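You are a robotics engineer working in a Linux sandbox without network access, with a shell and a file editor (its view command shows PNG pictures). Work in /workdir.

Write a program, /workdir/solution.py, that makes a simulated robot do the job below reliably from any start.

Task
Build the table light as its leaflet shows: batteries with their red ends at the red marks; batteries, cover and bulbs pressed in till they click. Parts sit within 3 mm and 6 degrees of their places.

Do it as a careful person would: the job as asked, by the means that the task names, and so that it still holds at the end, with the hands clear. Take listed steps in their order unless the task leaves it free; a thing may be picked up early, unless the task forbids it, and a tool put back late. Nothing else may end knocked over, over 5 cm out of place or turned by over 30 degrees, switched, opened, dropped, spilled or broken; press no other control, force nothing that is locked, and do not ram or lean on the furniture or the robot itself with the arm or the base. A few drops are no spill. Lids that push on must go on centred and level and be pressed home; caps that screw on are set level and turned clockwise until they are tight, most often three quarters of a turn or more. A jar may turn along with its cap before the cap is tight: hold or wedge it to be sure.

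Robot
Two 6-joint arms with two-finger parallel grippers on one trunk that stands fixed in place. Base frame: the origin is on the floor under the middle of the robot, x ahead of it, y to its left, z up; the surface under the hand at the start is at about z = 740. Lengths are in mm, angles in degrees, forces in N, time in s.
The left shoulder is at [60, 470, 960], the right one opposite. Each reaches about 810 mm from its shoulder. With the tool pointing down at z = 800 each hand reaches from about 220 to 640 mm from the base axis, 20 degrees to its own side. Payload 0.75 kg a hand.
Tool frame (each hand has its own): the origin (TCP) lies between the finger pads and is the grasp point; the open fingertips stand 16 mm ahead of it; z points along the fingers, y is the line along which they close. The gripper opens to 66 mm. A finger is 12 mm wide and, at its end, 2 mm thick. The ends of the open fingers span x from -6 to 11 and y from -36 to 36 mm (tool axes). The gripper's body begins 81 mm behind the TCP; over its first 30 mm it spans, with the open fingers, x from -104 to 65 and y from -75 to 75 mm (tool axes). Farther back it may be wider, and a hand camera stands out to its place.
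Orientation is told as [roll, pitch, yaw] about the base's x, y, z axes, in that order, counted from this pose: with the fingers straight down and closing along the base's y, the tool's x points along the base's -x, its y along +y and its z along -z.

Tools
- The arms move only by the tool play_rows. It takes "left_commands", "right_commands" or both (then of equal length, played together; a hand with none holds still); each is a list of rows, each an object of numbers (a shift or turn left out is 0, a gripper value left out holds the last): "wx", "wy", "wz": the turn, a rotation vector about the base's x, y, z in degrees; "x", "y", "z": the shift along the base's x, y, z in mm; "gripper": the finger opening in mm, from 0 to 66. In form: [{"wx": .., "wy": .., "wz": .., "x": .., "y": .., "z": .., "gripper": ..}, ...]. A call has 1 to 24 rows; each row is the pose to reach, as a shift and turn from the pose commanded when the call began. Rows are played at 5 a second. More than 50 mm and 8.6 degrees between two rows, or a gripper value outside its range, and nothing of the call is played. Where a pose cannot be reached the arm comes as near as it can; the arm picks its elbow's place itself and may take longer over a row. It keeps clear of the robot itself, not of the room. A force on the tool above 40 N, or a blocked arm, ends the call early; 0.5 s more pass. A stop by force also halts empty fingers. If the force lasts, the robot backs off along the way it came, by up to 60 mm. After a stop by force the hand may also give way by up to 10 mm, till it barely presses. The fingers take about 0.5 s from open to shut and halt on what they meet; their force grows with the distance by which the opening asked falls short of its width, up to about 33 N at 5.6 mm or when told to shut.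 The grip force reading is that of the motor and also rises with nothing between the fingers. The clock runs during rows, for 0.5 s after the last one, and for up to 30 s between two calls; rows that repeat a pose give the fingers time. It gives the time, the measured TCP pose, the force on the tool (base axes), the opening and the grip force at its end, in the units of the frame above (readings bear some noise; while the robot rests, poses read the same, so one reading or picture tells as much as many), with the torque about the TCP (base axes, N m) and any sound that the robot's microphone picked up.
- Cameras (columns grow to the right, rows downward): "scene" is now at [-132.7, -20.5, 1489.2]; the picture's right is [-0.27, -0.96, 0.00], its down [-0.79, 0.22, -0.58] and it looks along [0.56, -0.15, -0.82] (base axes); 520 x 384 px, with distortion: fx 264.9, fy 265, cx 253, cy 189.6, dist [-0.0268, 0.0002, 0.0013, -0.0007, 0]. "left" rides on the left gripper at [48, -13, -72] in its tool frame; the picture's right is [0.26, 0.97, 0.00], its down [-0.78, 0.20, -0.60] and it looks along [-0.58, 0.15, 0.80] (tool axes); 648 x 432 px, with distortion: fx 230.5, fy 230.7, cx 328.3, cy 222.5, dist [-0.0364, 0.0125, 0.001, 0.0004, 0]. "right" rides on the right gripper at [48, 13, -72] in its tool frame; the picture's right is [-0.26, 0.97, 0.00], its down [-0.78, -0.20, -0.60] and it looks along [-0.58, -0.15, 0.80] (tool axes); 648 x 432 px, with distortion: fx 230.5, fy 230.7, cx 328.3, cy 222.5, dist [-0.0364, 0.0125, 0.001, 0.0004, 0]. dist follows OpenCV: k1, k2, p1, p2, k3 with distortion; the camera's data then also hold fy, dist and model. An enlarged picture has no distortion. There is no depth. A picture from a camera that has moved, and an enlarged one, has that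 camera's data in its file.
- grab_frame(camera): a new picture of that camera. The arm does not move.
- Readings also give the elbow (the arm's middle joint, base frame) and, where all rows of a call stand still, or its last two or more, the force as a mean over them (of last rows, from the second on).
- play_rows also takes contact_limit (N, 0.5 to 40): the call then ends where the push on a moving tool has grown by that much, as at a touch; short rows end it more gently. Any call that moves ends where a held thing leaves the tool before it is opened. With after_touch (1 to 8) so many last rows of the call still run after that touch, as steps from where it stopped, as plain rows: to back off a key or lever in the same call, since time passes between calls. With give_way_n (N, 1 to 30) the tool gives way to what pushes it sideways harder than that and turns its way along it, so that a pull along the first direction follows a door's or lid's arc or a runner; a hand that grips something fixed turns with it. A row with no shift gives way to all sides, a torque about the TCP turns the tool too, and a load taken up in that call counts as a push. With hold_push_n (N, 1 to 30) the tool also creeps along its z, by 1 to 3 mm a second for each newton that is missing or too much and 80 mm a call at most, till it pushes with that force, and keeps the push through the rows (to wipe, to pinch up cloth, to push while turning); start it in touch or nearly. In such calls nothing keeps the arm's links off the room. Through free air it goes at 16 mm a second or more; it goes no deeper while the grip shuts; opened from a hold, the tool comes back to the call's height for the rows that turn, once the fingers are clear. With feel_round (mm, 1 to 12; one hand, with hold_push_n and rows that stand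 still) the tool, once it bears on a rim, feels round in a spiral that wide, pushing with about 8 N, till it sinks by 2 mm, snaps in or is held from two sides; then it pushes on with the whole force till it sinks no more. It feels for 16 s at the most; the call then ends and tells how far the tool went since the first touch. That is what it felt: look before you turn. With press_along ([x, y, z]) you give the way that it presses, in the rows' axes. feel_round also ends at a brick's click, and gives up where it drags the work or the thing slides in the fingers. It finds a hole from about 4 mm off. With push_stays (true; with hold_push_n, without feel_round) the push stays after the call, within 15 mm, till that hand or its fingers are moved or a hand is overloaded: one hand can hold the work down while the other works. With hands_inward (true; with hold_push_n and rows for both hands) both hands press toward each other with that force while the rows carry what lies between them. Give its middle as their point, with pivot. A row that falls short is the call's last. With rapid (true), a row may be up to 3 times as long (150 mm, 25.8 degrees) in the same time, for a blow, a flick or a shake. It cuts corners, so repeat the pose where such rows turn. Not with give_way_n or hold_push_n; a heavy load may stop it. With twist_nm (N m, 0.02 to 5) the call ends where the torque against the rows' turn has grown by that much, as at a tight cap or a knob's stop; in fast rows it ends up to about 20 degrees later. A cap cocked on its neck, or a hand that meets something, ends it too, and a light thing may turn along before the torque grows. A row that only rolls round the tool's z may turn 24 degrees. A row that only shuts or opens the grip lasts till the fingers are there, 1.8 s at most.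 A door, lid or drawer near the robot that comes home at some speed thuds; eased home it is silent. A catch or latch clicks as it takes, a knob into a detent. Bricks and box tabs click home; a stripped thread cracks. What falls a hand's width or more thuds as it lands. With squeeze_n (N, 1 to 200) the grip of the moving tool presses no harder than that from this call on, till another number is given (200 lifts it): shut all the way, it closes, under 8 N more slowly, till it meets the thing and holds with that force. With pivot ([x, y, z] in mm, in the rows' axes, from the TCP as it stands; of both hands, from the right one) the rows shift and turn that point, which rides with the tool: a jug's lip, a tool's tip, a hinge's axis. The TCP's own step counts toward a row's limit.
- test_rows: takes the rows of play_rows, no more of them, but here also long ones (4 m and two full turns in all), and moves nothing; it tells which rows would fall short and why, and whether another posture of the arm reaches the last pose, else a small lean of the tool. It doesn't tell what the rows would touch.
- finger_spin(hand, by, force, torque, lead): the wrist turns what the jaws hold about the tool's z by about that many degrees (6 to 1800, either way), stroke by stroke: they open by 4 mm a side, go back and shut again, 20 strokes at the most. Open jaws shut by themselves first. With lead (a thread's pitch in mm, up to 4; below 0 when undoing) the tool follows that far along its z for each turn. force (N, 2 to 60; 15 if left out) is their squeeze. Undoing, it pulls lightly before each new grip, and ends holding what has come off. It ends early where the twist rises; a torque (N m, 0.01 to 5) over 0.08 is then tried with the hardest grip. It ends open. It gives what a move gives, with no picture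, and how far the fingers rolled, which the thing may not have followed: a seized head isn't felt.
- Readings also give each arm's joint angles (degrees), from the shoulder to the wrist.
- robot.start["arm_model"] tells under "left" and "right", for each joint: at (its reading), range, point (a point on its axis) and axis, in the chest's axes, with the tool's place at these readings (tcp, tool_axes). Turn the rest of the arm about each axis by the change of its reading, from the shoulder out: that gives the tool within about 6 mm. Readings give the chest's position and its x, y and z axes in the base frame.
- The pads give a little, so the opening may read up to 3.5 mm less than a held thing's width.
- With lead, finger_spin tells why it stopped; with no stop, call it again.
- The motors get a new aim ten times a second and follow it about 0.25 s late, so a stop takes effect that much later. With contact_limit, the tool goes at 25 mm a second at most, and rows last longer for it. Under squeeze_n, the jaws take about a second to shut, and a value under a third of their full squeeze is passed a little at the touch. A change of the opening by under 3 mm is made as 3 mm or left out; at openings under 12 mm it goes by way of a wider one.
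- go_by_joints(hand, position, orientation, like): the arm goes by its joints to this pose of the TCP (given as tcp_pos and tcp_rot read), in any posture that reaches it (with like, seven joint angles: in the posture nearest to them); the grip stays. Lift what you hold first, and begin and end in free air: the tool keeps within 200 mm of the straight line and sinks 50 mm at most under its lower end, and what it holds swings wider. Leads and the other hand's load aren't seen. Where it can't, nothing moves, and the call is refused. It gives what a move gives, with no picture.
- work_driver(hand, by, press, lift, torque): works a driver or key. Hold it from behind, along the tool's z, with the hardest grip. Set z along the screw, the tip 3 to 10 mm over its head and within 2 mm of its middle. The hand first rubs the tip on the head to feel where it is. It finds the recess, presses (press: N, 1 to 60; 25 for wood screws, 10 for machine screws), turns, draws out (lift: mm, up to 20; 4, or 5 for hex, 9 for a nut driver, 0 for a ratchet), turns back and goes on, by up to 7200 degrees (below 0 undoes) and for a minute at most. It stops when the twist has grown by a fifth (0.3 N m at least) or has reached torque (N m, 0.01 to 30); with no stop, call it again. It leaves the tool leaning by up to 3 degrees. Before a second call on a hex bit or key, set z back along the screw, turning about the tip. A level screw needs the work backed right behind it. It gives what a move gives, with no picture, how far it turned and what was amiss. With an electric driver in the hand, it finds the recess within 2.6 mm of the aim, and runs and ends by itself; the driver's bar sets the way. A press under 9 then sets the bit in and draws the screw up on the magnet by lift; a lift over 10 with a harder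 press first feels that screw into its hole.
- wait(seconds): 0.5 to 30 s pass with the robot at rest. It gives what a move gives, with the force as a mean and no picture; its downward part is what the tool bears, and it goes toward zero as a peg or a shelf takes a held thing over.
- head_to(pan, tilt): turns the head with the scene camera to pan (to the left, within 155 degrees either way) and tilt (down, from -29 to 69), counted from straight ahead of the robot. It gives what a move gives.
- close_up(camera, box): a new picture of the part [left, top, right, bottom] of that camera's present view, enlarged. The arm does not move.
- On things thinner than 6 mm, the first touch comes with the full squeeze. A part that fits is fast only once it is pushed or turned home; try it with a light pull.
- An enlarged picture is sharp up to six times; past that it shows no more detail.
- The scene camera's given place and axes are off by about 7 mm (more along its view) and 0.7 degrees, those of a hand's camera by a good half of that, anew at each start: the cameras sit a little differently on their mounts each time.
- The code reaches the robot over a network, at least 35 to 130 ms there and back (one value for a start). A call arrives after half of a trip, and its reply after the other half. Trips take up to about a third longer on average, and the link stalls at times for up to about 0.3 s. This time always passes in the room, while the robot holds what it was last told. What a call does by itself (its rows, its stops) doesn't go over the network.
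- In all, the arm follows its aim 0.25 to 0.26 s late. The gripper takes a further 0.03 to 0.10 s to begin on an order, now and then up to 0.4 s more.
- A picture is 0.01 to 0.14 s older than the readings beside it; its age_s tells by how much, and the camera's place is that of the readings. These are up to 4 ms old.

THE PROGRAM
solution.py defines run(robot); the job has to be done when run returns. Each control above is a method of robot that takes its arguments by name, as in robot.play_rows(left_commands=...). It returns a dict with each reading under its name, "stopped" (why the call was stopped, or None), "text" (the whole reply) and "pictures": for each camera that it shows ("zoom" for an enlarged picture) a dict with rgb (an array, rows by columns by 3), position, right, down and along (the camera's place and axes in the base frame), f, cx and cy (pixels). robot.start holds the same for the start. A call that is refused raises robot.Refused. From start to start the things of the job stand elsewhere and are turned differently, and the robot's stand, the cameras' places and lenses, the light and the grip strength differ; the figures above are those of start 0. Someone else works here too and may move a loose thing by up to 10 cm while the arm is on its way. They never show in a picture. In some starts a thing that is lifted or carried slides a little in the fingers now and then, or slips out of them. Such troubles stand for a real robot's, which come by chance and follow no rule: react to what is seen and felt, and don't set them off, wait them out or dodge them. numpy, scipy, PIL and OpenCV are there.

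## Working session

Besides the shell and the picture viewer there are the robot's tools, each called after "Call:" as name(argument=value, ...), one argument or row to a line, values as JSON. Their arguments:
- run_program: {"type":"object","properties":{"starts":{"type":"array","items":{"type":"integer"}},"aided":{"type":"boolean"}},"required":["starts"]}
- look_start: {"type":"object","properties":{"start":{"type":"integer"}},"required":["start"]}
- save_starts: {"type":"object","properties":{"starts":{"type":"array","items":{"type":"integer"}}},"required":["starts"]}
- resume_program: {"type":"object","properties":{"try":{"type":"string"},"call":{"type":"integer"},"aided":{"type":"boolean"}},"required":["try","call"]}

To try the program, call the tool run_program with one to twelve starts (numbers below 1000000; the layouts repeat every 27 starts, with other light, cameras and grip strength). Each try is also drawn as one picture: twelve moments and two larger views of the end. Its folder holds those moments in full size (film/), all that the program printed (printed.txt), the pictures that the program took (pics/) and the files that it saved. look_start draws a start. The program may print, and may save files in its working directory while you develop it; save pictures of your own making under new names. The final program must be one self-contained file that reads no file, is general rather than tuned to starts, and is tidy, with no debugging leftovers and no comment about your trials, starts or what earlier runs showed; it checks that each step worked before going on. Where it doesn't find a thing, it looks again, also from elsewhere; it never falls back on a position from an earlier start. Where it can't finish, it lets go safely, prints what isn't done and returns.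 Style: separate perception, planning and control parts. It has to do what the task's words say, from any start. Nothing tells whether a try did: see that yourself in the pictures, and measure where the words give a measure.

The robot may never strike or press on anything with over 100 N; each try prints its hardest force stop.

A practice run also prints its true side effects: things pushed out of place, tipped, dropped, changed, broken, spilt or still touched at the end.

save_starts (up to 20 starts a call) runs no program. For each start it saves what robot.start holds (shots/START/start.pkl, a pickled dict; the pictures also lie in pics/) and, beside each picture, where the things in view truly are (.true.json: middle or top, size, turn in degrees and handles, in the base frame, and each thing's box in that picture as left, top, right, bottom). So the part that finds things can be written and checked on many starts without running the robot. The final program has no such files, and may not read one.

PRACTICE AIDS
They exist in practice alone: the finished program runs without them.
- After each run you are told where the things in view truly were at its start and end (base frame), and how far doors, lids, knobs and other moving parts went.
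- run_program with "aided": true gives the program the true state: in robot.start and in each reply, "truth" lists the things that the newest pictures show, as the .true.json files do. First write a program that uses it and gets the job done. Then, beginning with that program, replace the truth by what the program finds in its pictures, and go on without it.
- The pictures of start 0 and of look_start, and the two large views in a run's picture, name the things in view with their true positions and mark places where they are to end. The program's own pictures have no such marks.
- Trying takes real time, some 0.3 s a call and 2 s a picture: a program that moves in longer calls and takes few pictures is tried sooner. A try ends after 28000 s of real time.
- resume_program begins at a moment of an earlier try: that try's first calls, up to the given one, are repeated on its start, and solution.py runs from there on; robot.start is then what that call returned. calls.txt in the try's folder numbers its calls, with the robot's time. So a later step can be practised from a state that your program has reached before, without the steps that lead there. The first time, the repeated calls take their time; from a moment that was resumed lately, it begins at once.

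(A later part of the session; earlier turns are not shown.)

```bash
cd /workdir && cat src/i_find.py src/i_world.py
```

```text
# ======================================================================================
# Perception, part 5: finding the things
# ======================================================================================

ROW_SLOPE = 0.2  # how the row of lights sinks toward the right in the leaflet's drawing
SURE, LIKELY = 0.65, 0.28
ON_TABLE = spread(15, 15, 10, 1.0, 1.0, 4)


class Blob:
    """A patch of a picture, laid out on the level plane at height z."""

    def __init__(self, view, outline, z):
        flat = view.at_height(outline, z)[:, :2].astype(np.float32)
        (x, y), sides, turn = cv2.minAreaRect(flat)
        self.centre, self.area = np.array([x, y, z]), cv2.contourArea(flat)
        self.length, self.width = max(sides), min(sides)
        self.yaw = turn if sides[0] >= sides[1] else turn + 90
        self.outline, self.pixel = outline, outline.mean(axis=0)


def blobs(view, mask, z):
    outlines, family = cv2.findContours(mask.astype(np.uint8), cv2.RETR_CCOMP, cv2.CHAIN_APPROX_NONE)
    found = [Blob(view, outline[:, 0].astype(float), z) for i, outline in enumerate(outlines)
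             if len(outline) > 10 and family[0, i, 3] < 0]
    return [blob for blob in found if on_bench(blob.centre)]


def on_bench(point):
    return 150 < point[0] < 800 and abs(point[1]) < 720


def tidy_mask(mask, close, erase):
    """The mask with gaps of so many pixels closed, and then specks of so many erased."""
    mask = mask.astype(np.uint8)
    for operation, size in ((cv2.MORPH_CLOSE, close), (cv2.MORPH_OPEN, erase)):
        size = 2 * int(size / 2) + 1
        mask = cv2.morphologyEx(mask, operation, cv2.getStructuringElement(cv2.MORPH_ELLIPSE, (size, size)))
    return mask


def best_fit(view, name, shape, poses, radius, keep=3, lean=np.eye(4)):
    """The thing on the table that fits the view best, from a number of rough poses, with its fit."""
    thing = Thing(name, shape, np.eye(4))
    slid = sorted((slide_pose(view, thing, T @ lean, (), radius, 4.0) for T in poses), key=lambda s: -s[0])
    fits = []
    for _, T in slid[:keep]:
        thing.T = flat_pose(*view.at_height(view.project(T[:3, 3]), TABLE_Z)[:2], flat_place(T)[2]) @ lean
        fits.append(track(thing, [view], (), ON_TABLE))
    fit = max(fits, key=lambda fit: fit.share * min(fit.count, 100), default=None)
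    if fit is None or fit.share < 0.55:
        return None, None
    thing.T = flat_pose(*flat_place(fit.T)) @ lean
    return thing, fit


def find_base(view):
    """The base, from the black battery holder on it."""
    grey = view.blurred().max(axis=2)
    bench = [(x, y, TABLE_Z) for x in range(320, 600, 20) for y in range(-300, 300, 20)]
    level = np.median(sample(grey, view.project(bench)[None]))
    holders = [blob for share in (0.3, 0.42)
               for blob in blobs(view, tidy_mask(grey < share * level, 7, 5), TABLE_Z + 37)
               if 85 < blob.length < 150 and blob.width < 50]
    poses = [flat_pose(*blob.centre[:2], blob.yaw + turn) @ pose(p=(0, -HOLDER_Y, 0))
             for blob in holders for turn in (0, 180)]
    return best_fit(view, "base", BASE, poses, 16)


def find_mat(view, name, shape, ys):
    poses = [flat_pose(x, y, 0) for x in range(370, 620, 60) for y in ys]
    return best_fit(view, name, shape, poses, 45, keep=4)


def find_leaflet(view):
    poses = [flat_pose(x, y, yaw) for x in range(600, 830, 70) for y in range(-300, 260, 60) for yaw in (-5, 5)]
    return best_fit(view, "leaflet", LEAFLET, poses, 50, keep=4, lean=LEAFLET_LEAN)


def read_leaflet(view, leaflet):
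    """The shades' colours and the stems' lengths along the base's x, from the leaflet's picture of
    the finished light; None if that does not show."""
    across, up = np.meshgrid(np.arange(0, -105, -0.5), np.arange(10, 135, 0.5))
    points = apply(leaflet.T, np.stack([0 * up, across, up], axis=-1).reshape(-1, 3))
    paper = points[::97]
    painting = Painting(view, paper, np.full(paper.shape, 0.9), [leaflet])
    likely, found = PAINT_TABLE[painting.codes_at(points)].reshape(*up.shape, -1), []
    for colour in SHADES:
        count, _, sizes, middles = cv2.connectedComponentsWithStats(
            tidy_mask(likely[..., PAINT[colour]] > 0.5, 5, 9))
        if count < 2:
            return None
        found.append((*middles[1 + sizes[1:, cv2.CC_STAT_AREA].argmax()] / 2, colour))
    along, height, colours = zip(*sorted(found))
    if np.abs(np.diff(along) / np.mean(np.diff(along)) - 1).max() > 0.35:
        return None
    ranks = np.argsort(np.argsort(np.array(height) + ROW_SLOPE * np.array(along)))
    read_leaflet.d=along,height
    return colours, [KIT_STEMS[rank] for rank in ranks]


def find_fingers(view, said_mount):
    """The fit of a hand's open fingers, in its tool frame with the camera where it is said to be."""
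    own, jaws = View(view.rgb, view.f, view.centre, said_mount), Thing("jaws", JAWS, np.eye(4))
    J = lever(own.eye, jaws.centre) @ block_diag(said_mount[:3, :3], said_mount[:3, :3])
    doubt = J @ spread(3.5, 3.5, 6, 0.4, 0.4, 0.4) @ J.T
    starts = [slide_pose(own, jaws, pose(p=depth * said_mount[:3, 2]), (), 10, 0.8)[1]
              for depth in range(-15, 16, 5)]
    return max((align(jaws, [own], (), doubt, 3.0, start) for start in starts), key=lambda fit: fit.share)


def on_axis(origin, axis):
    """A pose at the origin whose z is the axis."""
    return pose(rot(turn_between(UP, axis)), origin)


def directions(count):
    """So many directions, spread evenly; the first is straight up."""
    z, turn = np.linspace(1, -1, count), 2.39996 * np.arange(count)
    return np.c_[np.sqrt(1 - z * z) * np.cos(turn), np.sqrt(1 - z * z) * np.sin(turn), z]


def heap(blob):
    """A stand-in for an unknown thing, as wide as its patch and narrowing upward."""
    half, height = np.array([blob.length, blob.width]) / 2, min(0.45 * blob.width, 80)
    steps = [((-k * half[0], k * half[0]), (-k * half[1], k * half[1]), (0, h * height))
             for k, h in ((0.8, 0.35), (0.6, 1.0))]
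    return Thing("clutter", Blocks([], plain=steps), flat_pose(*blob.centre[:2], blob.yaw), berth=-6.0)


class Kind:
    """A kind of turned part: a stencil for each of its sizes; the patches that give one away, as
    (paint, least and most area, distance from the part's top); the tilts at which it comes to
    rest; and the likeness that it usually has."""

    def __init__(self, name, shapes, paints, clues, rests, usual, hollow=0.0):
        self.name, self.clues, self.rests, self.usual = name, clues, np.array(rests, float), usual
        self.stencils = [Stencil(shape, paints, hollow) for shape in shapes]

    def rested(self, axes):
        """The axes, tipped to the nearest tilt at which the part rests."""
        tilt = np.radians(self.rests[np.abs(angle_between(axes, UP)[:, None] - self.rests).argmin(axis=1)])
        return np.c_[unit(axes[:, :2]) * np.sin(tilt)[:, None], np.cos(tilt)]


KINDS = {kind.name: kind for kind in [
    Kind("battery", [BATTERY], ["blue", "red"], [("red", 50, 330, 7), ("blue", 120, 800, 32)], [90], 0.85),
    Kind("bulb", [BULB], [None, "collar", "glass"], [("collar", 25, 220, 26), ("glass", 90, 420, 12)],
         [0, 86], 0.75),
    Kind("stem", STEMS.values(), ["yellow"] * 3 + ["black"] * 2,
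         [("black", 150, 1200, 9), ("yellow", 300, 2400, 35)], [0, 84], 0.65),
    *[Kind(colour + " shade", [shape], [colour], [(colour, 400, 3200, 20)], [0, 90], 0.8, hollow=17.0)
      for colour, shape in SHADES.items()]]}


def refit(part, views, others, doubt):
    """The best fit of a part's edges, begun where it is believed to be or with it at rest there."""
    axis = KINDS[part.name].rested(part.T[None, :3, 2])[0]
    at_rest = twist_pose(np.r_[0, 0, 0, turn_between(part.T[:3, 2], axis)], part.centre) @ part.T
    return max((align(part, views, others, doubt, 4.0, start) for start in (at_rest, part.T)),
               key=lambda fit: fit.share)


class Search:
    """Looks for loose parts in a set of views."""

    def __init__(self, bench, views):
        self.bench, self.chance = bench, np.random.default_rng(0)
        scenery = (bench.tray, bench.base, bench.leaflet)
        self.paintings = [Painting(view, *bench.swatches(), scenery) for view in views]
        for painting in self.paintings:
            painting.blank(bench.base, BASE.solids[1:])
            for part in bench.parts:
                painting.blank(part)

    def find(self, kind, wanted):
        """Adds up to so many parts of the kind to the bench, and gives them."""
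        found, doubtful = [], []
        for view, pixel, below_top in self._clues(kind):
            if len(found) == wanted:
                break
            part = self._best_at(kind, view, pixel, below_top)
            if part is not None and self._is_new(part):
                (found if part.credit > SURE else doubtful).append(part)
                if part.credit > SURE:
                    self._keep(part)
        for part in sorted(doubtful, key=lambda part: -part.credit):
            if len(found) < wanted and part.credit > LIKELY and self._is_new(part):
                found.append(self._keep(part))
        self.rejected = [part for part in doubtful if self._is_new(part)]
        return found

    def find_cover(self):
        views, fits = [painting.view for painting in self.paintings], []
        for painting in self.paintings:
            for blob in blobs(painting.view, tidy_mask(painting.share("black", "collar") > 0.5, 7, 7), TABLE_Z + 20):
                if 95 < blob.length < 170 and 22 < blob.width < 70 and not any(fit.share > 0.75 for fit in fits):
                    cover = Thing("cover", COVER, flat_pose(*blob.centre[:2], blob.yaw, self.bench.floor(blob.centre)))
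                    fits.append(align(cover, views, self.bench.sight_blockers(), spread(8, 8, 4, 3, 3, 6), 9.0))
        fit = max(fits, key=lambda fit: fit.share * min(fit.count, 100), default=None)
        if fit is None or fit.share < 0.5:
            return []
        return [self._keep(Thing("cover", COVER, fit.T))]

    def find_clutter(self):
        """Adds a heap for each big thing on the bench that the first view shows and the kit lacks."""
        painting, bench = self.paintings[0], self.bench
        foreign = painting.share("mat", "black", "red", "green", "purple", "blue") > 0.5
        foreign = foreign.astype(np.uint8)
        for thing in (bench.tray, bench.mat):
            outline = painting.view.project(apply(thing.T, thing.shape.solids[0].corners * [1.02, 1.03, 1]))
            cv2.fillConvexPoly(foreign, cv2.convexHull(outline.astype(np.int32)), 0)
        x, y = bench.tray.centre[:2]
        zone = [(x + dx, side, TABLE_Z) for dx in (-150, 230) for side in (bench.mat.centre[1], y + 410)]
        cv2.fillConvexPoly(foreign, cv2.convexHull(
            painting.view.project(apply(bench.leaflet.T, bench.leaflet.corners)).astype(np.int32)), 0)
        foreign &= cv2.fillConvexPoly(0 * foreign, cv2.convexHull(painting.view.project(zone).astype(np.int32)), 1)
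        for blob in blobs(painting.view, tidy_mask(foreign, 9, 21), TABLE_Z + 15):
            if blob.area > 3800:
                bench.clutter.append(heap(blob))

    def _is_new(self, part):
        """Whether the part takes room that no known thing takes."""
        axis = apply(part.T, np.linspace(0.2, 0.8, 5)[:, None] * part.shape.length * UP)
        return self.bench.holds(part.centre) and all(other.distance(axis).min() > 2 for other in self.bench.parts)

    def _keep(self, part):
        for painting in self.paintings:
            painting.blank(part)
        self.bench.parts.append(part)
        return part

    def _clues(self, kind):
        for paint, least, most, below_top in kind.clues:
            for painting in self.paintings:
                view = painting.view
                for blob in blobs(view, tidy_mask(painting.share(paint) > 0.5, 5, 3), TABLE_Z + 20):
                    area = cv2.contourArea(blob.outline.astype(np.float32)) / view.scale(blob.centre) ** 2
                    u, v = blob.outline.astype(int).T
                    if least < area < most and np.mean(painting.codes[v, u] == UNSEEN) < 0.6:
                        yield view, blob.pixel, below_top

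    def _afloat(self, shape, tops, axes):
        """How far the part would be above what is under it, and above the table."""
        z, r = np.array([spot for profile, _ in shape.pieces for spot in profile], float).T
        spots = tops[:, None] + (z[:, None] - shape.length) * axes[:, None]
        lowest = spots[..., 2] - r * np.sqrt(np.maximum(1 - axes[:, 2:] ** 2, 0))
        floor = np.minimum(self.bench.floor(spots), np.where(axes[:, 2:] > 0.9, TABLE_Z + MAT_TOP, np.inf))
        return (lowest - floor).min(axis=1), lowest.min(axis=1) - TABLE_Z

    def _score(self, kind, stencil, paintings, tops, axes):
        """The likeness, lowered where the part would lean, float or lie within the table."""
        over_floor, over_table = self._afloat(stencil.shape, tops, axes)
        amiss = np.clip(over_floor - 2, 0, 20) / 40 + np.maximum(-over_table - 2, 0) / 15
        amiss += 0.07 * np.minimum(angle_between(axes, kind.rested(axes)) / 6, 1)
        return stencil.likeness(paintings, tops - stencil.shape.length * axes, axes) / (1 + amiss)

    def _best_at(self, kind, view, pixel, below_top):
        """The part of that kind that best explains a patch at the pixel, with the credit that its
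        colours and its edges give it."""
        heights = np.arange(TABLE_Z + 5, TABLE_Z + 45 + kind.stencils[-1].shape.length - below_top, 6)
        anchors = np.array([view.at_height(pixel, z) for z in heights])
        paintings = [painting for painting in self.paintings if painting.view.shows(anchors).any()]
        ways = directions(110)[:55 + 55 * ("shade" not in kind.name)]
        axes = np.repeat(ways, len(anchors), axis=0)
        tops = np.tile(anchors, (len(ways), 1)) + below_top * axes
        score = kind.stencils[0].likeness(paintings, tops - kind.stencils[0].shape.length * axes, axes)
        best = (score - 0.0005 * tops[:, 2]).argmax()
        if score[best] < 0.25:
            return None
        climbs = [self._climb(kind, stencil, paintings, tops[best], axes[best]) for stencil in kind.stencils]
        parts, least = [], max(0.3, 0.9 * max(score for score, _ in climbs))
        for score, part in climbs:
            views = [painting.view for painting in paintings if painting.view.shows(part.centre).any()]
            if score > least and views:
                fit = refit(part, views, self.bench.sight_blockers(), spread(3, 3, 3, 7, 7, 7))
                part.T, part.credit = fit.T, min(score / kind.usual, 1) ** 1.5 * fit.share
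                part.dbg=(round(score/kind.usual,2),round(fit.share,2))
                parts.append(part)
        return max(parts, key=lambda part: part.credit, default=None)

    def _climb(self, kind, stencil, paintings, top, axis):
        """Betters a pose by trying others round it; half of them are put at rest."""
        length = stencil.shape.length
        for size in (5.0, 4.0, 3.0, 2.0, 1.3, 0.8):
            steps = size * np.vstack([np.zeros(6), self.chance.normal(size=(119, 6)) * 0.7])
            axes = unit(length * axis + steps[:, :3] - 1.5 * steps[:, 3:])
            tops = top + steps[:, :3]
            rested = kind.rested(axes[60:])
            tops[60:] += min(length, 40) / 2 * (rested - axes[60:])
            axes[60:] = rested
            tops[90:, 2] -= self._afloat(stencil.shape, tops[90:], axes[90:])[0]
            score = self._score(kind, stencil, paintings, tops, axes)
            top, axis = tops[score.argmax()], axes[score.argmax()]
        return score.max(), Thing(kind.name, stencil.shape, on_axis(top - length * axis, axis))


class Seat:
    """A part's place on the base. Coming down, the part meets its guide at entry mm above it and
    may meet other things from clear mm on; it sits on the base, or on the part in another seat."""

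    def __init__(self, name, shape, T, entry, clear=None, clicks=False, on=None):
        self.name, self.shape, self.T, self.clicks, self.on = name, shape, T, clicks, on
        self.entry, self.clear, self.part = entry, clear or entry, None


def building_steps(colours, lengths):
    """The leaflet's steps in their order, each a list of seats."""
    batteries = [Seat("battery", BATTERY, on_axis(bay - (BATTERY.length / 2, 0, 0), (1, 0, 0)), 9.0, clicks=True)
                 for bay in BAYS]
    cover = Seat("cover", COVER, pose(p=(0, HOLDER_Y, BOARD_TOP)), 17.0, clicks=True)
    stems = [Seat("stem", STEMS[length], pose(p=hole - PEG * UP), PEG) for hole, length in zip(HOLES, lengths)]
    tops = [shifted(stem.T, stem.shape.length * UP) for stem in stems]
    bulbs = [Seat("bulb", BULB, shifted(top, -PIN * UP), PIN, clicks=True, on=stem)
             for top, stem in zip(tops, stems)]
    shades = [Seat(colour + " shade", SHADES[colour], shifted(top, -DISH_BELOW_TOP * UP), 7.0,
                   clear=DISH_BELOW_TOP + BULB.length - PIN, on=stem)
              for colour, top, stem in zip(colours, tops, stems)]
    return [batteries, [cover], stems, bulbs, shades]


class Bench:
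    """What is known to be where."""

    def __init__(self, base, tray, mat, leaflet):
        self.base, self.tray, self.mat, self.leaflet = base, tray, mat, leaflet
        self.parts, self.clutter, self.seats = [], [], []

    @property
    def loose(self):
        return [part for part in self.parts if all(seat.part is not part for seat in self.seats)]

    def move_base(self, T):
        motion = flat_pose(*flat_place(T)) @ inv(self.base.T)
        for thing in [self.base] + [seat.part for seat in self.seats if seat.part]:
            thing.T = motion @ thing.T

    def holds(self, point):
        """Whether a part could have got to that point."""
        return self.mat.centre[1] - 260 < point[1] < self.tray.centre[1] + 320 and on_bench(point)

    def sight_blockers(self, but=None):
        return [thing for thing in (self.base, self.tray, *self.parts) if thing is not but]

    def obstacles(self, but=None):
        return [TABLE, TRUNK, self.mat, self.leaflet, *self.clutter, *self.sight_blockers(but)]

    def floor(self, points):
        """The height of the table, or of the mat, rack or base on it, at each point."""
        height = np.zeros(points.shape[:-1])
        for thing in (self.mat, self.tray, self.base):
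            local = apply(inv(thing.T), points)[..., :2]
            for xs, ys, zs in thing.shape.bounds:
                over = np.all((local > (xs[0], ys[0])) & (local < (xs[1], ys[1])), axis=-1)
                height = np.maximum(height, over * zs[1])
        return TABLE_Z + height

    def swatches(self):
        """Points all over the bench, and the colours that they have when they are bare."""
        lo, hi = self.mat.centre - 170, self.tray.centre + 170
        points = np.array([(x, y, 0.0) for x in np.arange(lo[0], hi[0], 12) for y in np.arange(lo[1], hi[1], 12)])
        points[:, 2] = self.floor(points)
        known = {0: PAINTS["wood"][0], MAT_TOP: PAINTS["mat"][0], BOARD_TOP: PAINTS["walnut"][0]}
        colours = np.array([known.get(z - TABLE_Z, (1.05, 0.87, 0.62)) for z in points[:, 2]])
        return points, colours
```

```bash
cd /workdir && cat src/j_room.py src/k_plan.py
```

```text
# ======================================================================================
# Planning, part 1: the room, and ways through it
# ======================================================================================

FAR = 40.0
HAND_PAD = 4.0
WRIST_RADIUS = 36.0
TRANSIT_ROOM = 18.0


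def block(name, xs, ys, zs, T=np.eye(4), berth=0.0, care=1.0):
    return Thing(name, Blocks([], plain=[(xs, ys, zs)]), T, berth, care)


TABLE = block("table", (-200, 1200), (-1200, 1200), (TABLE_Z - 100, TABLE_Z), berth=0.4, care=0.0)
TRUNK = block("trunk", (-300, 181), (-620, 620), (700, 858), berth=1.0, care=0.3)


def arm_points(arm, postures, opening, load=None):
    """Points over the hand, its wrist and a load (given in the tool frame) for each posture,
    and how far each point is to stay from things."""
    elbow, wrist, _, T = links(arm.hand, postures + arm.offsets)
    skin = gripper_skin(opening)
    pads = np.r_[np.zeros(2 * len(FINGER_SKIN)), np.full(len(HAND_SKIN), HAND_PAD)]
    if load is not None:
        skin, pads = np.vstack([skin, load]), np.r_[pads, np.zeros(len(load))]
    forearm = wrist[:, None] + np.linspace(0, 0.6, 6)[:, None] * (elbow - wrist)[:, None]
    return np.concatenate([apply(T, skin), forearm], axis=1), np.r_[pads, np.full(6, WRIST_RADIUS)]


def gaps(points, pads, things):
    """For each set of points and each thing, the room between them beyond the thing's berth."""
    room = np.full((len(points), len(things)), FAR)
    lo, hi = points.min(axis=1) - WRIST_RADIUS, points.max(axis=1) + WRIST_RADIUS
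    for k, thing in enumerate(things):
        corners = apply(thing.T, thing.corners)
        near_lo, near_hi = corners.min(axis=0) - FAR - thing.berth, corners.max(axis=0) + FAR + thing.berth
        sets = np.flatnonzero(np.all((hi > near_lo) & (lo < near_hi), axis=1))
        if len(sets):
            part = points[sets]
            i, j = np.nonzero(np.all((part > near_lo) & (part < near_hi), axis=2))
            np.minimum.at(room[:, k], sets[i], thing.distance(part[i, j]) - pads[j] - thing.berth)
    return room


def arm_gaps(arm, postures, opening, things, load=None):
    """The gaps of the hand in each posture. The robot keeps clear of its trunk by its own
    readings, so that gap is also taken as the robot reckons it."""
    room = gaps(*arm_points(arm, postures, opening, load), things)
    if TRUNK in things:
        said = apply(forward(arm.hand, postures), gripper_skin(opening)[::3])
        k = things.index(TRUNK)
        room[:, k] = np.minimum(room[:, k], gaps(said, np.full(said.shape[1], 3.0), [TRUNK])[:, 0])
    return room


def crowding(room, things):
    """What it costs to come so near to the things; without bound where one would be touched."""
    care = np.array([thing.care for thing in things])
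    cost = (care * np.exp(-np.maximum(room, 0) / 5.0)).sum(axis=1)
    return np.where(room.min(axis=1) < 0, np.inf, cost)


def in_steps(hand, postures, mm, degrees):
    """The path through the postures, straight in the joints, cut into steps no longer than given."""
    path = [np.asarray(postures[0], float)]
    for a, b in zip(postures, postures[1:]):
        fine = np.linspace(a, b, 41)
        T = forward(hand, fine)
        shift = np.linalg.norm(np.diff(T[:, :3, 3], axis=0), axis=1) / mm
        trace = np.einsum("nij,nij->n", T[1:, :3, :3], T[:-1, :3, :3])
        turn = np.degrees(np.arccos(np.clip((trace - 1) / 2, -1, 1))) / degrees
        swing = np.abs(b - a).max() / 40 / (1.5 * degrees)
        done = np.r_[0, np.cumsum(np.maximum(np.maximum(shift, turn), swing) + 1e-9)]
        marks = np.linspace(0, done[-1], int(np.ceil(done[-1])) + 1)[1:]
        path += [a + (b - a) * share for share in np.interp(marks, done, np.linspace(0, 1, 41))]


def raised(arm, q, height):
    """The posture with the tool so much higher, drawn in if the arm is too short for that."""
    T = arm.tool_at(q)
    inward = unit((SHOULDER[arm.hand] - T[:3, 3]) * [1, 1, 0])
    for share in (0.0, 0.25, 0.5, -0.3):
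        higher = arm.posture_for(shifted(T, height * (UP + share * inward)))
        if joint_room(higher) > -3 and np.abs(higher - q).max() < 20 + 0.25 * height:
            return higher
    return q - [0, height / 9, 0, 0, 0, 0]


def route(arm, goal, things, opening, load=None):
    """Postures that lead from the arm's to the goal, and the least room along them."""
    def room_along(postures):
        path = in_steps(arm.hand, postures, 12, 4)
        return arm_gaps(arm, path, opening, things, load).min(axis=1), path

    start, best = arm.q, (-np.inf, None)
    ends = arm_gaps(arm, np.array([start, goal]), opening, things, load).min(axis=1)
    lifts = [(0, 0), (0, 50), (50, 0), (50, 50), (50, 110), (110, 50), (110, 110), (180, 180)]
    ways = [[start, raised(arm, start, a), raised(arm, goal, b), goal] for a, b in lifts]
    ways.append([start, raised(arm, start, 130), READY, raised(arm, goal, 130), goal])
    for way in ways:
        way = [q for i, q in enumerate(way) if i == 0 or np.abs(q - way[i - 1]).max() > 0.05]
        if len(way) < 2:
            return [goal], ends.min()
        room, path = room_along(way)
        gone = np.r_[0, np.cumsum(np.linalg.norm(np.diff(forward(arm.hand, path)[:, :3, 3], axis=0), axis=1))]
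        wanted = np.minimum(ends[0] + 0.12 * gone, ends[1] + 0.12 * (gone[-1] - gone)) - 2
        spare = (room - np.minimum(wanted, TRANSIT_ROOM)).min()
        if spare > best[0]:
            best = (spare, way[1:], room.min())
        if spare >= 0:
            break
    return best[1:]


def viewpoints(arm, target, distance, direction, lean):
    """Postures from which the hand's camera sees the target from about that direction."""
    sight = unit([-0.2, -0.05 * SIDE[arm.hand], 1.0])
    swing = np.cross(-UP, unit(direction))
    toward = rot(unit(swing) * angle_between(-UP, direction))
    R = np.array([toward @ rot(tilt * about(2, around)[0]) @ about(2, roll) @ TOOL_DOWN
                  for tilt in np.linspace(0, lean, 3) for around in range(0, 360, 45 if tilt else 360)
                  for roll in range(0, 360, 24)])
    q = arm.posture_for(pose(R, target - R @ (arm.mount[:3, 3] + distance * sight)))
    return q[joint_room(q) > 6]


def in_sight(arm, postures, points, opening):
    """For each posture, which of the points the hand's camera sees past its fingers."""
    local = apply(inv(arm.tool_at(postures) @ arm.mount), points)
    slopes = local[..., :2] / np.maximum(local[..., 2:], 1.0)
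    seen = (np.abs(slopes[..., 0]) < 0.95) & (slopes[..., 1] > -0.93) & (slopes[..., 1] < 0.4)
    for blind in finger_blinds(arm.mount, opening):
        seen[seen] = ~blind.hides(local[seen], np.zeros(3), 0.0)
    return seen


# ======================================================================================
# Planning, part 2: how to hold a part, and with which arm to move it
# ======================================================================================

HOVER = 45.0
RELEASE_GAP = 3.0
RELAY_COST = 2.5


class Grips:
    """Ways to hold a part across its y: the tool's poses in the part's frame, and their costs.
    The pads meet it at spot, depth mm ahead of the TCP; at a tilt above 0 the camera is low."""

    def __init__(self, width, spot, depth, costs):
        self.width, self.spot = width, np.array(spot, float)
        R = about(1, -np.array(list(costs), float)) @ TOOL_DOWN
        self.poses, self.costs = pose(R, self.spot - R @ (PAD_X, 0, depth)), np.array(list(costs.values()), float)


def grips_for(thing):
    if thing.name == "stem":
        return Grips(39.0, (0, 0, thing.shape.length - 16.5), 8.0,
                     {15: 0.1, 25: 0, 35: 0.1, 45: 0.3, 55: 0.5, 65: 0.8, 75: 1.1, -65: 1.2, -75: 1.3})
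    if thing.name == "bulb":
        return Grips(14.6, (0, 0, 24), 11.5,
                     {10: 0, 30: 0, 55: 0, 62: 0.05, 70: 0.2, 80: 0.5, 90: 0.9, -60: 0.6, -70: 0.7, -80: 0.9})
    if thing.name == "battery":
        return Grips(14.2, (0, 0, 25), 11.5,
                     {side * (90 + tilt): (tilt / 45) ** 2 for side in (-1, 1) for tilt in range(-40, 41, 10)})
    if thing.name == "cover":
        return Grips(29.0, (0, 0, 13), 9.0, {tilt: (tilt / 45) ** 2 for tilt in range(-45, 46, 9)})
    if thing.name == "base":
        return Grips(21.9, (0, HOLDER_Y, 37), 13.0, {tilt: (tilt / 60) ** 2 for tilt in range(-50, 51, 10)})
    return Grips(37.5, (0, 0, 28), 9.0, {0: 0.1, 10: 0, 20: 0, 30: 0.15, 40: 0.4, 50: 0.7, 65: 1.2, 80: 1.6})


def spun(shape, T, step=10):
    """The poses in which a part looks as it does at T."""
    if isinstance(shape, Turned):
        return on_axis(T[:3, 3], T[:3, 2]) @ pose(about(2, np.arange(0, 360, step) + flat_heading(T[:3, 2])))
    return T @ pose(about(2, [0.0, 180.0]))


def flat_heading(way):
    return np.degrees(np.arctan2(way[1], way[0]))


def strain(q):
    """What it costs to work in a posture: near its limits an arm is hard to set finely."""
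    room = np.minimum(q - JOINT_LOW, JOINT_HIGH - q)
    cost = np.exp(-np.maximum(room, 0) / 7).sum(axis=-1) + 0.25 * (q[..., 3] / 90) ** 2
    return np.where(room.min(axis=-1) > 2, cost, np.inf)


def way_in(T):
    """The way up from tool poses that keeps a part midway between the fingers."""
    across = T[..., :3, 1]
    return unit(UP - across * across[..., 2:])


def pose_costs(arm, tools, opening, things=None, hover=HOVER):
    """What it costs to come down to each tool pose from hover mm above; the room counts only
    where things are given."""
    cost = np.where((np.abs(tools[:, 2, 1]) < 0.55) & (tools[:, 2, 2] < 0.05), 2 * tools[:, 2, 1] ** 2, np.inf)
    low, high = (arm.posture_for(shifted(tools, height * way_in(tools))) for height in (0, hover))
    cost += (strain(low) + strain(high)) / 2 + np.where(np.abs(high - low).max(axis=1) < 14 + hover / 4, 0, np.inf)
    for share in (0, 0.25, 0.55, 1) if things else ():
        left = np.flatnonzero(np.isfinite(cost))
        if len(left):
            q = low[left] + share * (high - low)[left]
            cost[left] += crowding(arm_gaps(arm, q, opening, things), things) / (1 + 6 * share)
    return cost


class Reach:
    """For each grip of a part at the pose T: the best tool pose of an arm there, and its cost."""

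    def __init__(self, arm, shape, T, grips, opening, things=None, hover=HOVER, only=None, step=10):
        tools = spun(shape, T, step)[None] @ grips[:, None]
        asked = np.ones(len(grips), bool) if only is None else only
        costs = np.full(tools.shape[:2], np.inf)
        if asked.any():
            costs[asked] = pose_costs(arm, tools[asked].reshape(-1, 4, 4), opening, things, hover).reshape(
                -1, tools.shape[1])
        self.costs, self.tools = costs.min(axis=1), tools[np.arange(len(grips)), costs.argmin(axis=1)]


class Spot:
    """Where to put a part: a pose, the thing whose sight guides it there, if any, and the heights
    as for a seat."""

    def __init__(self, T, guide=None, entry=0.0, clear=0.0, seat=None):
        self.T, self.guide, self.entry, self.clear, self.seat = T, guide, entry, clear, seat
        self.hover = clear + 28.0


class Move:
    """A part's way from where it is to a spot: the arm, the tool's pose at the pick, the opening."""

    def __init__(self, cost, arm, part, tool, opening, spot):
        self.cost, self.arm, self.part, self.tool, self.opening, self.spot = cost, arm, part, tool, opening, spot


class Planner:
    """Chooses arms, grips and spots."""

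    def __init__(self, arms, bench):
        self.arms, self.bench = arms, bench

    def spot_of(self, seat):
        guide = seat.on.part if seat.on else self.bench.base
        return Spot(self.bench.base.T @ seat.T, guide, seat.entry, seat.clear, seat)

    def picks(self, arm, part, T=None, only=None):
        """For each grip, the cost, the tool's pose and the opening with which to take the part."""
        grips, things = grips_for(part), self.bench.obstacles(but=part)
        T = part.T if T is None else T
        gaps_and_costs = ((6.0, 0.0), (2.5, 0.5))
        tries = [Reach(arm, part.shape, T, grips.poses, grips.width + 2 * gap, things, only=only)
                 for gap, _ in gaps_and_costs]
        costs = np.array([reach.costs + extra for reach, (_, extra) in zip(tries, gaps_and_costs)])
        best = costs.argmin(axis=0)
        return (costs.min(axis=0) + grips.costs, [tries[k].tools[i] for i, k in enumerate(best)],
                [grips.width + 2 * gaps_and_costs[k][0] for k in best])

    def puts(self, arm, part, spot, grips, only=None):
        opening = grips_for(part).width + 2 * RELEASE_GAP
        return Reach(arm, part.shape, spot.T, grips, opening, self.bench.obstacles(but=part), spot.hover, only)

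    def best_move(self, parts, spots_for, bias=lambda part, spot: 0.0):
        """The cheapest way to bring one of the parts to one of its spots with one grip, or None."""
        moves = []
        for part in parts:
            for arm in self.arms.values():
                costs, tools, openings = self.picks(arm, part)
                for spot in spots_for(part) if np.isfinite(costs).any() else ():
                    total = costs + self.puts(arm, part, spot, grips_for(part).poses, np.isfinite(costs)).costs
                    i = total.argmin()
                    moves.append(Move(total[i] + bias(part, spot), arm, part, tools[i], openings[i], spot))
        return min((move for move in moves if np.isfinite(move.cost)), key=lambda move: move.cost, default=None)

    def resting_spots(self, part):
        """Free places where the part can wait."""
        bench, spots = self.bench, []
        others = [thing for thing in bench.obstacles(but=part)[2:]]
        if part.name == "stem":
            for hole in apply(bench.tray.T, RACK_HOLES):
                if all(other.distance(hole + [[0, 0, 5], [0, 0, 45]]).min() > 22 for other in bench.parts
                       if other is not part):
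                    spots.append(Spot(pose(p=hole - PEG * UP), bench.tray, PEG, PEG))
            return spots
        front = bench.tray.centre[0] - 140
        grid = np.array([(x, y, 0.0) for x in np.arange(front, front + 300, 30)
                         for y in np.arange(bench.mat.centre[1] - 90, bench.tray.centre[1] + 100, 30)])
        grid[:, 2] = bench.floor(grid)
        turn = np.radians(np.arange(0, 360, 30))
        ring = grid[:, None] + (part.reach + 14) * np.c_[np.cos(turn), np.sin(turn), 0 * turn]
        free = (bench.floor(ring) == grid[:, 2:]).all(axis=1) & (grid[:, 2] <= TABLE_Z + MAT_TOP)
        for other in others:
            if other not in (bench.mat, bench.tray):
                free &= other.distance(grid + 8 * UP) > part.reach + 22
        for point in grid[free]:
            if "shade" in part.name:
                spots.append(Spot(pose(p=point)))
            for yaw in range(0, 180 if part.name == "cover" else 360, 45) if "shade" not in part.name else ():
                T = flat_pose(*point[:2], yaw, point[2])
                if part.name != "cover":
                    T = T @ on_axis((-part.shape.length / 2, 0, part.shape.radius), (1, 0, 0))
                spots.append(Spot(T))
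        return spots

    def best_relay(self, parts, spots_for, most=8):
        """The first half of the cheapest way to one of a part's spots by way of a resting spot."""
        moves = []
        for part in parts:
            grips = grips_for(part)
            picks = {arm: self.picks(arm, part) for arm in self.arms.values()}
            ends = {arm: np.min([self.puts(arm, part, spot, grips.poses).costs for spot in spots_for(part)], axis=0)
                    for arm in self.arms.values()}
            if not (any(np.isfinite(pick[0]).any() for pick in picks.values())
                    and np.isfinite(list(ends.values())).any()):
                continue

            def roughly(spot):
                costs = {arm: Reach(arm, part.shape, spot.T, grips.poses, 0, step=30).costs for arm in picks}
                return (min((costs[arm] + picks[arm][0]).min() for arm in picks)
                        + min((costs[arm] + ends[arm] + grips.costs).min() for arm in picks))

            for spot in sorted(self.resting_spots(part), key=roughly)[:most]:
                onward = min((self.picks(arm, part, spot.T, np.isfinite(end))[0] + end).min()
                             for arm, end in ends.items())
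                for arm, (costs, tools, openings) in picks.items() if np.isfinite(onward) else ():
                    total = costs + self.puts(arm, part, spot, grips.poses, np.isfinite(costs)).costs
                    i = total.argmin()
                    moves.append(Move(total[i] + onward + RELAY_COST, arm, part, tools[i], openings[i], spot))
        return min((move for move in moves if np.isfinite(move.cost)), key=lambda move: move.cost, default=None)

    def in_the_way(self, parts):
        """The loose parts that stand near these, the nearest first."""
        near = {other: min(np.linalg.norm((other.centre - part.centre)[:2]) - other.middle[2] for part in parts)
                for other in self.bench.loose if other not in parts}
        return sorted((other for other in near if near[other] < 70), key=near.get)

    def base_cost(self, places, seats):
        """How hard the seats would be to fill with the base at each of the places."""
        total = np.zeros(len(places))
        for seat in seats:
            grips = grips_for(seat)
            usual = grips.costs < (1.0 if seat.name != "stem" else 0.4)
            usual &= (grips.poses[:, 2, 2] > -0.6) | (seat.name != "bulb")
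            local = (spun(seat.shape, seat.T, 30)[None] @ grips.poses[usual, None])
            own = np.repeat(grips.costs[usual], local.shape[1])
            local = local.reshape(-1, 4, 4)
            level = (np.abs(local[:, 2, 1]) < 0.1) & (local[:, 2, 2] < 0)
            tools, costs = places[:, None] @ local[level], [np.full(len(places), 8.0)]
            for hand, arm in self.arms.items():
                cost = strain(arm.posture_for(shifted(tools, 20 * UP))) + own[level]
                cost[apply(tools, HAND_CORNERS)[..., 0].min(axis=-1) < 190] = np.inf
                nearer = "right" if seat.name == "cover" or "shade" in seat.name else "left"
                costs.append(np.sort(cost, axis=1)[:, :2].clip(0, 5).mean(axis=1) + RELAY_COST * (hand != nearer))
            total += np.min(costs, axis=0)
        return total

    def base_fits(self, places, margin):
        """Whether the base, at each of the places, stays so far from the other things."""
        bench = self.bench
        rim = np.vstack([outline_edges((-125, 125), (-55, 55), z, ANY, 8)[:, :3] for z in (5, 28)])
        things = [bench.tray, bench.mat, bench.leaflet, *bench.loose]
        points = apply(places, rim)
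        return ((gaps(points, np.zeros(len(rim)), things).min(axis=1) > margin)
                & (points[..., 0].min(axis=1) > max(bench.tray.centre[0] - 190, 215)))

    def best_drag(self, least_gain):
        """The arm, the tool's pose and the base's poses for a drag that eases the job, or None."""
        bench, grips = self.bench, grips_for(self.bench.base)
        seats = [seat for seat in bench.seats if seat.part is None]
        here = flat_place(bench.base.T)
        middle = (bench.tray.centre[1] + bench.mat.centre[1]) / 2
        places = np.array([(x, y, here[2] + turn) for x in np.arange(330, max(here[0], 450) + 1, 24)
                           for y in middle + np.arange(-100, 101, 20) for turn in range(-90, 91, 15)])
        places = places[self.base_fits(flat_pose(*places.T), 9)]
        effort = np.linalg.norm((places - here) / (200, 200, 45), axis=1)
        costs = self.base_cost(flat_pose(*places.T), seats) + effort
        limit = self.base_cost(bench.base.T[None], seats)[0] - least_gain
        holds = np.vstack([grips.poses, grips.poses @ pose(about(2, 180.0), (2 * PAD_X, 0, 0))])
        things = bench.obstacles(but=bench.base)
        snug = min(gap for gap in (4, 0, -3) if gap == -3 or not self.base_fits(bench.base.T[None], gap + 4)[0]
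                   or gap == 4) if not self.base_fits(bench.base.T[None], 4)[0] else 4
        for i in np.argsort(costs)[:150]:
            if costs[i] > limit:
                break
            for turn_from in (0.0, 0.5):
                share = np.linspace(0, 1, 13)[:, None]
                share = np.c_[share, share, np.clip((share - turn_from) / (1 - turn_from), 0, 1)]
                path = flat_pose(*(here + share * (places[i] - here)).T)
                if not self.base_fits(path[1:], snug).all():
                    continue
                for arm in self.arms.values():
                    tools = path[None, ::3] @ holds[:, None]
                    cost = pose_costs(arm, tools.reshape(-1, 4, 4), grips.width + 10, things).reshape(len(holds), -1)
                    smooth = np.abs(np.diff(arm.posture_for(tools), axis=1)).max(axis=(1, 2)) < 45
                    cost = np.where(smooth, cost.max(axis=1), np.inf) + np.tile(grips.costs, 2)
                    if np.isfinite(cost.min()):
                        return arm, holds[cost.argmin()], path
        return None
```

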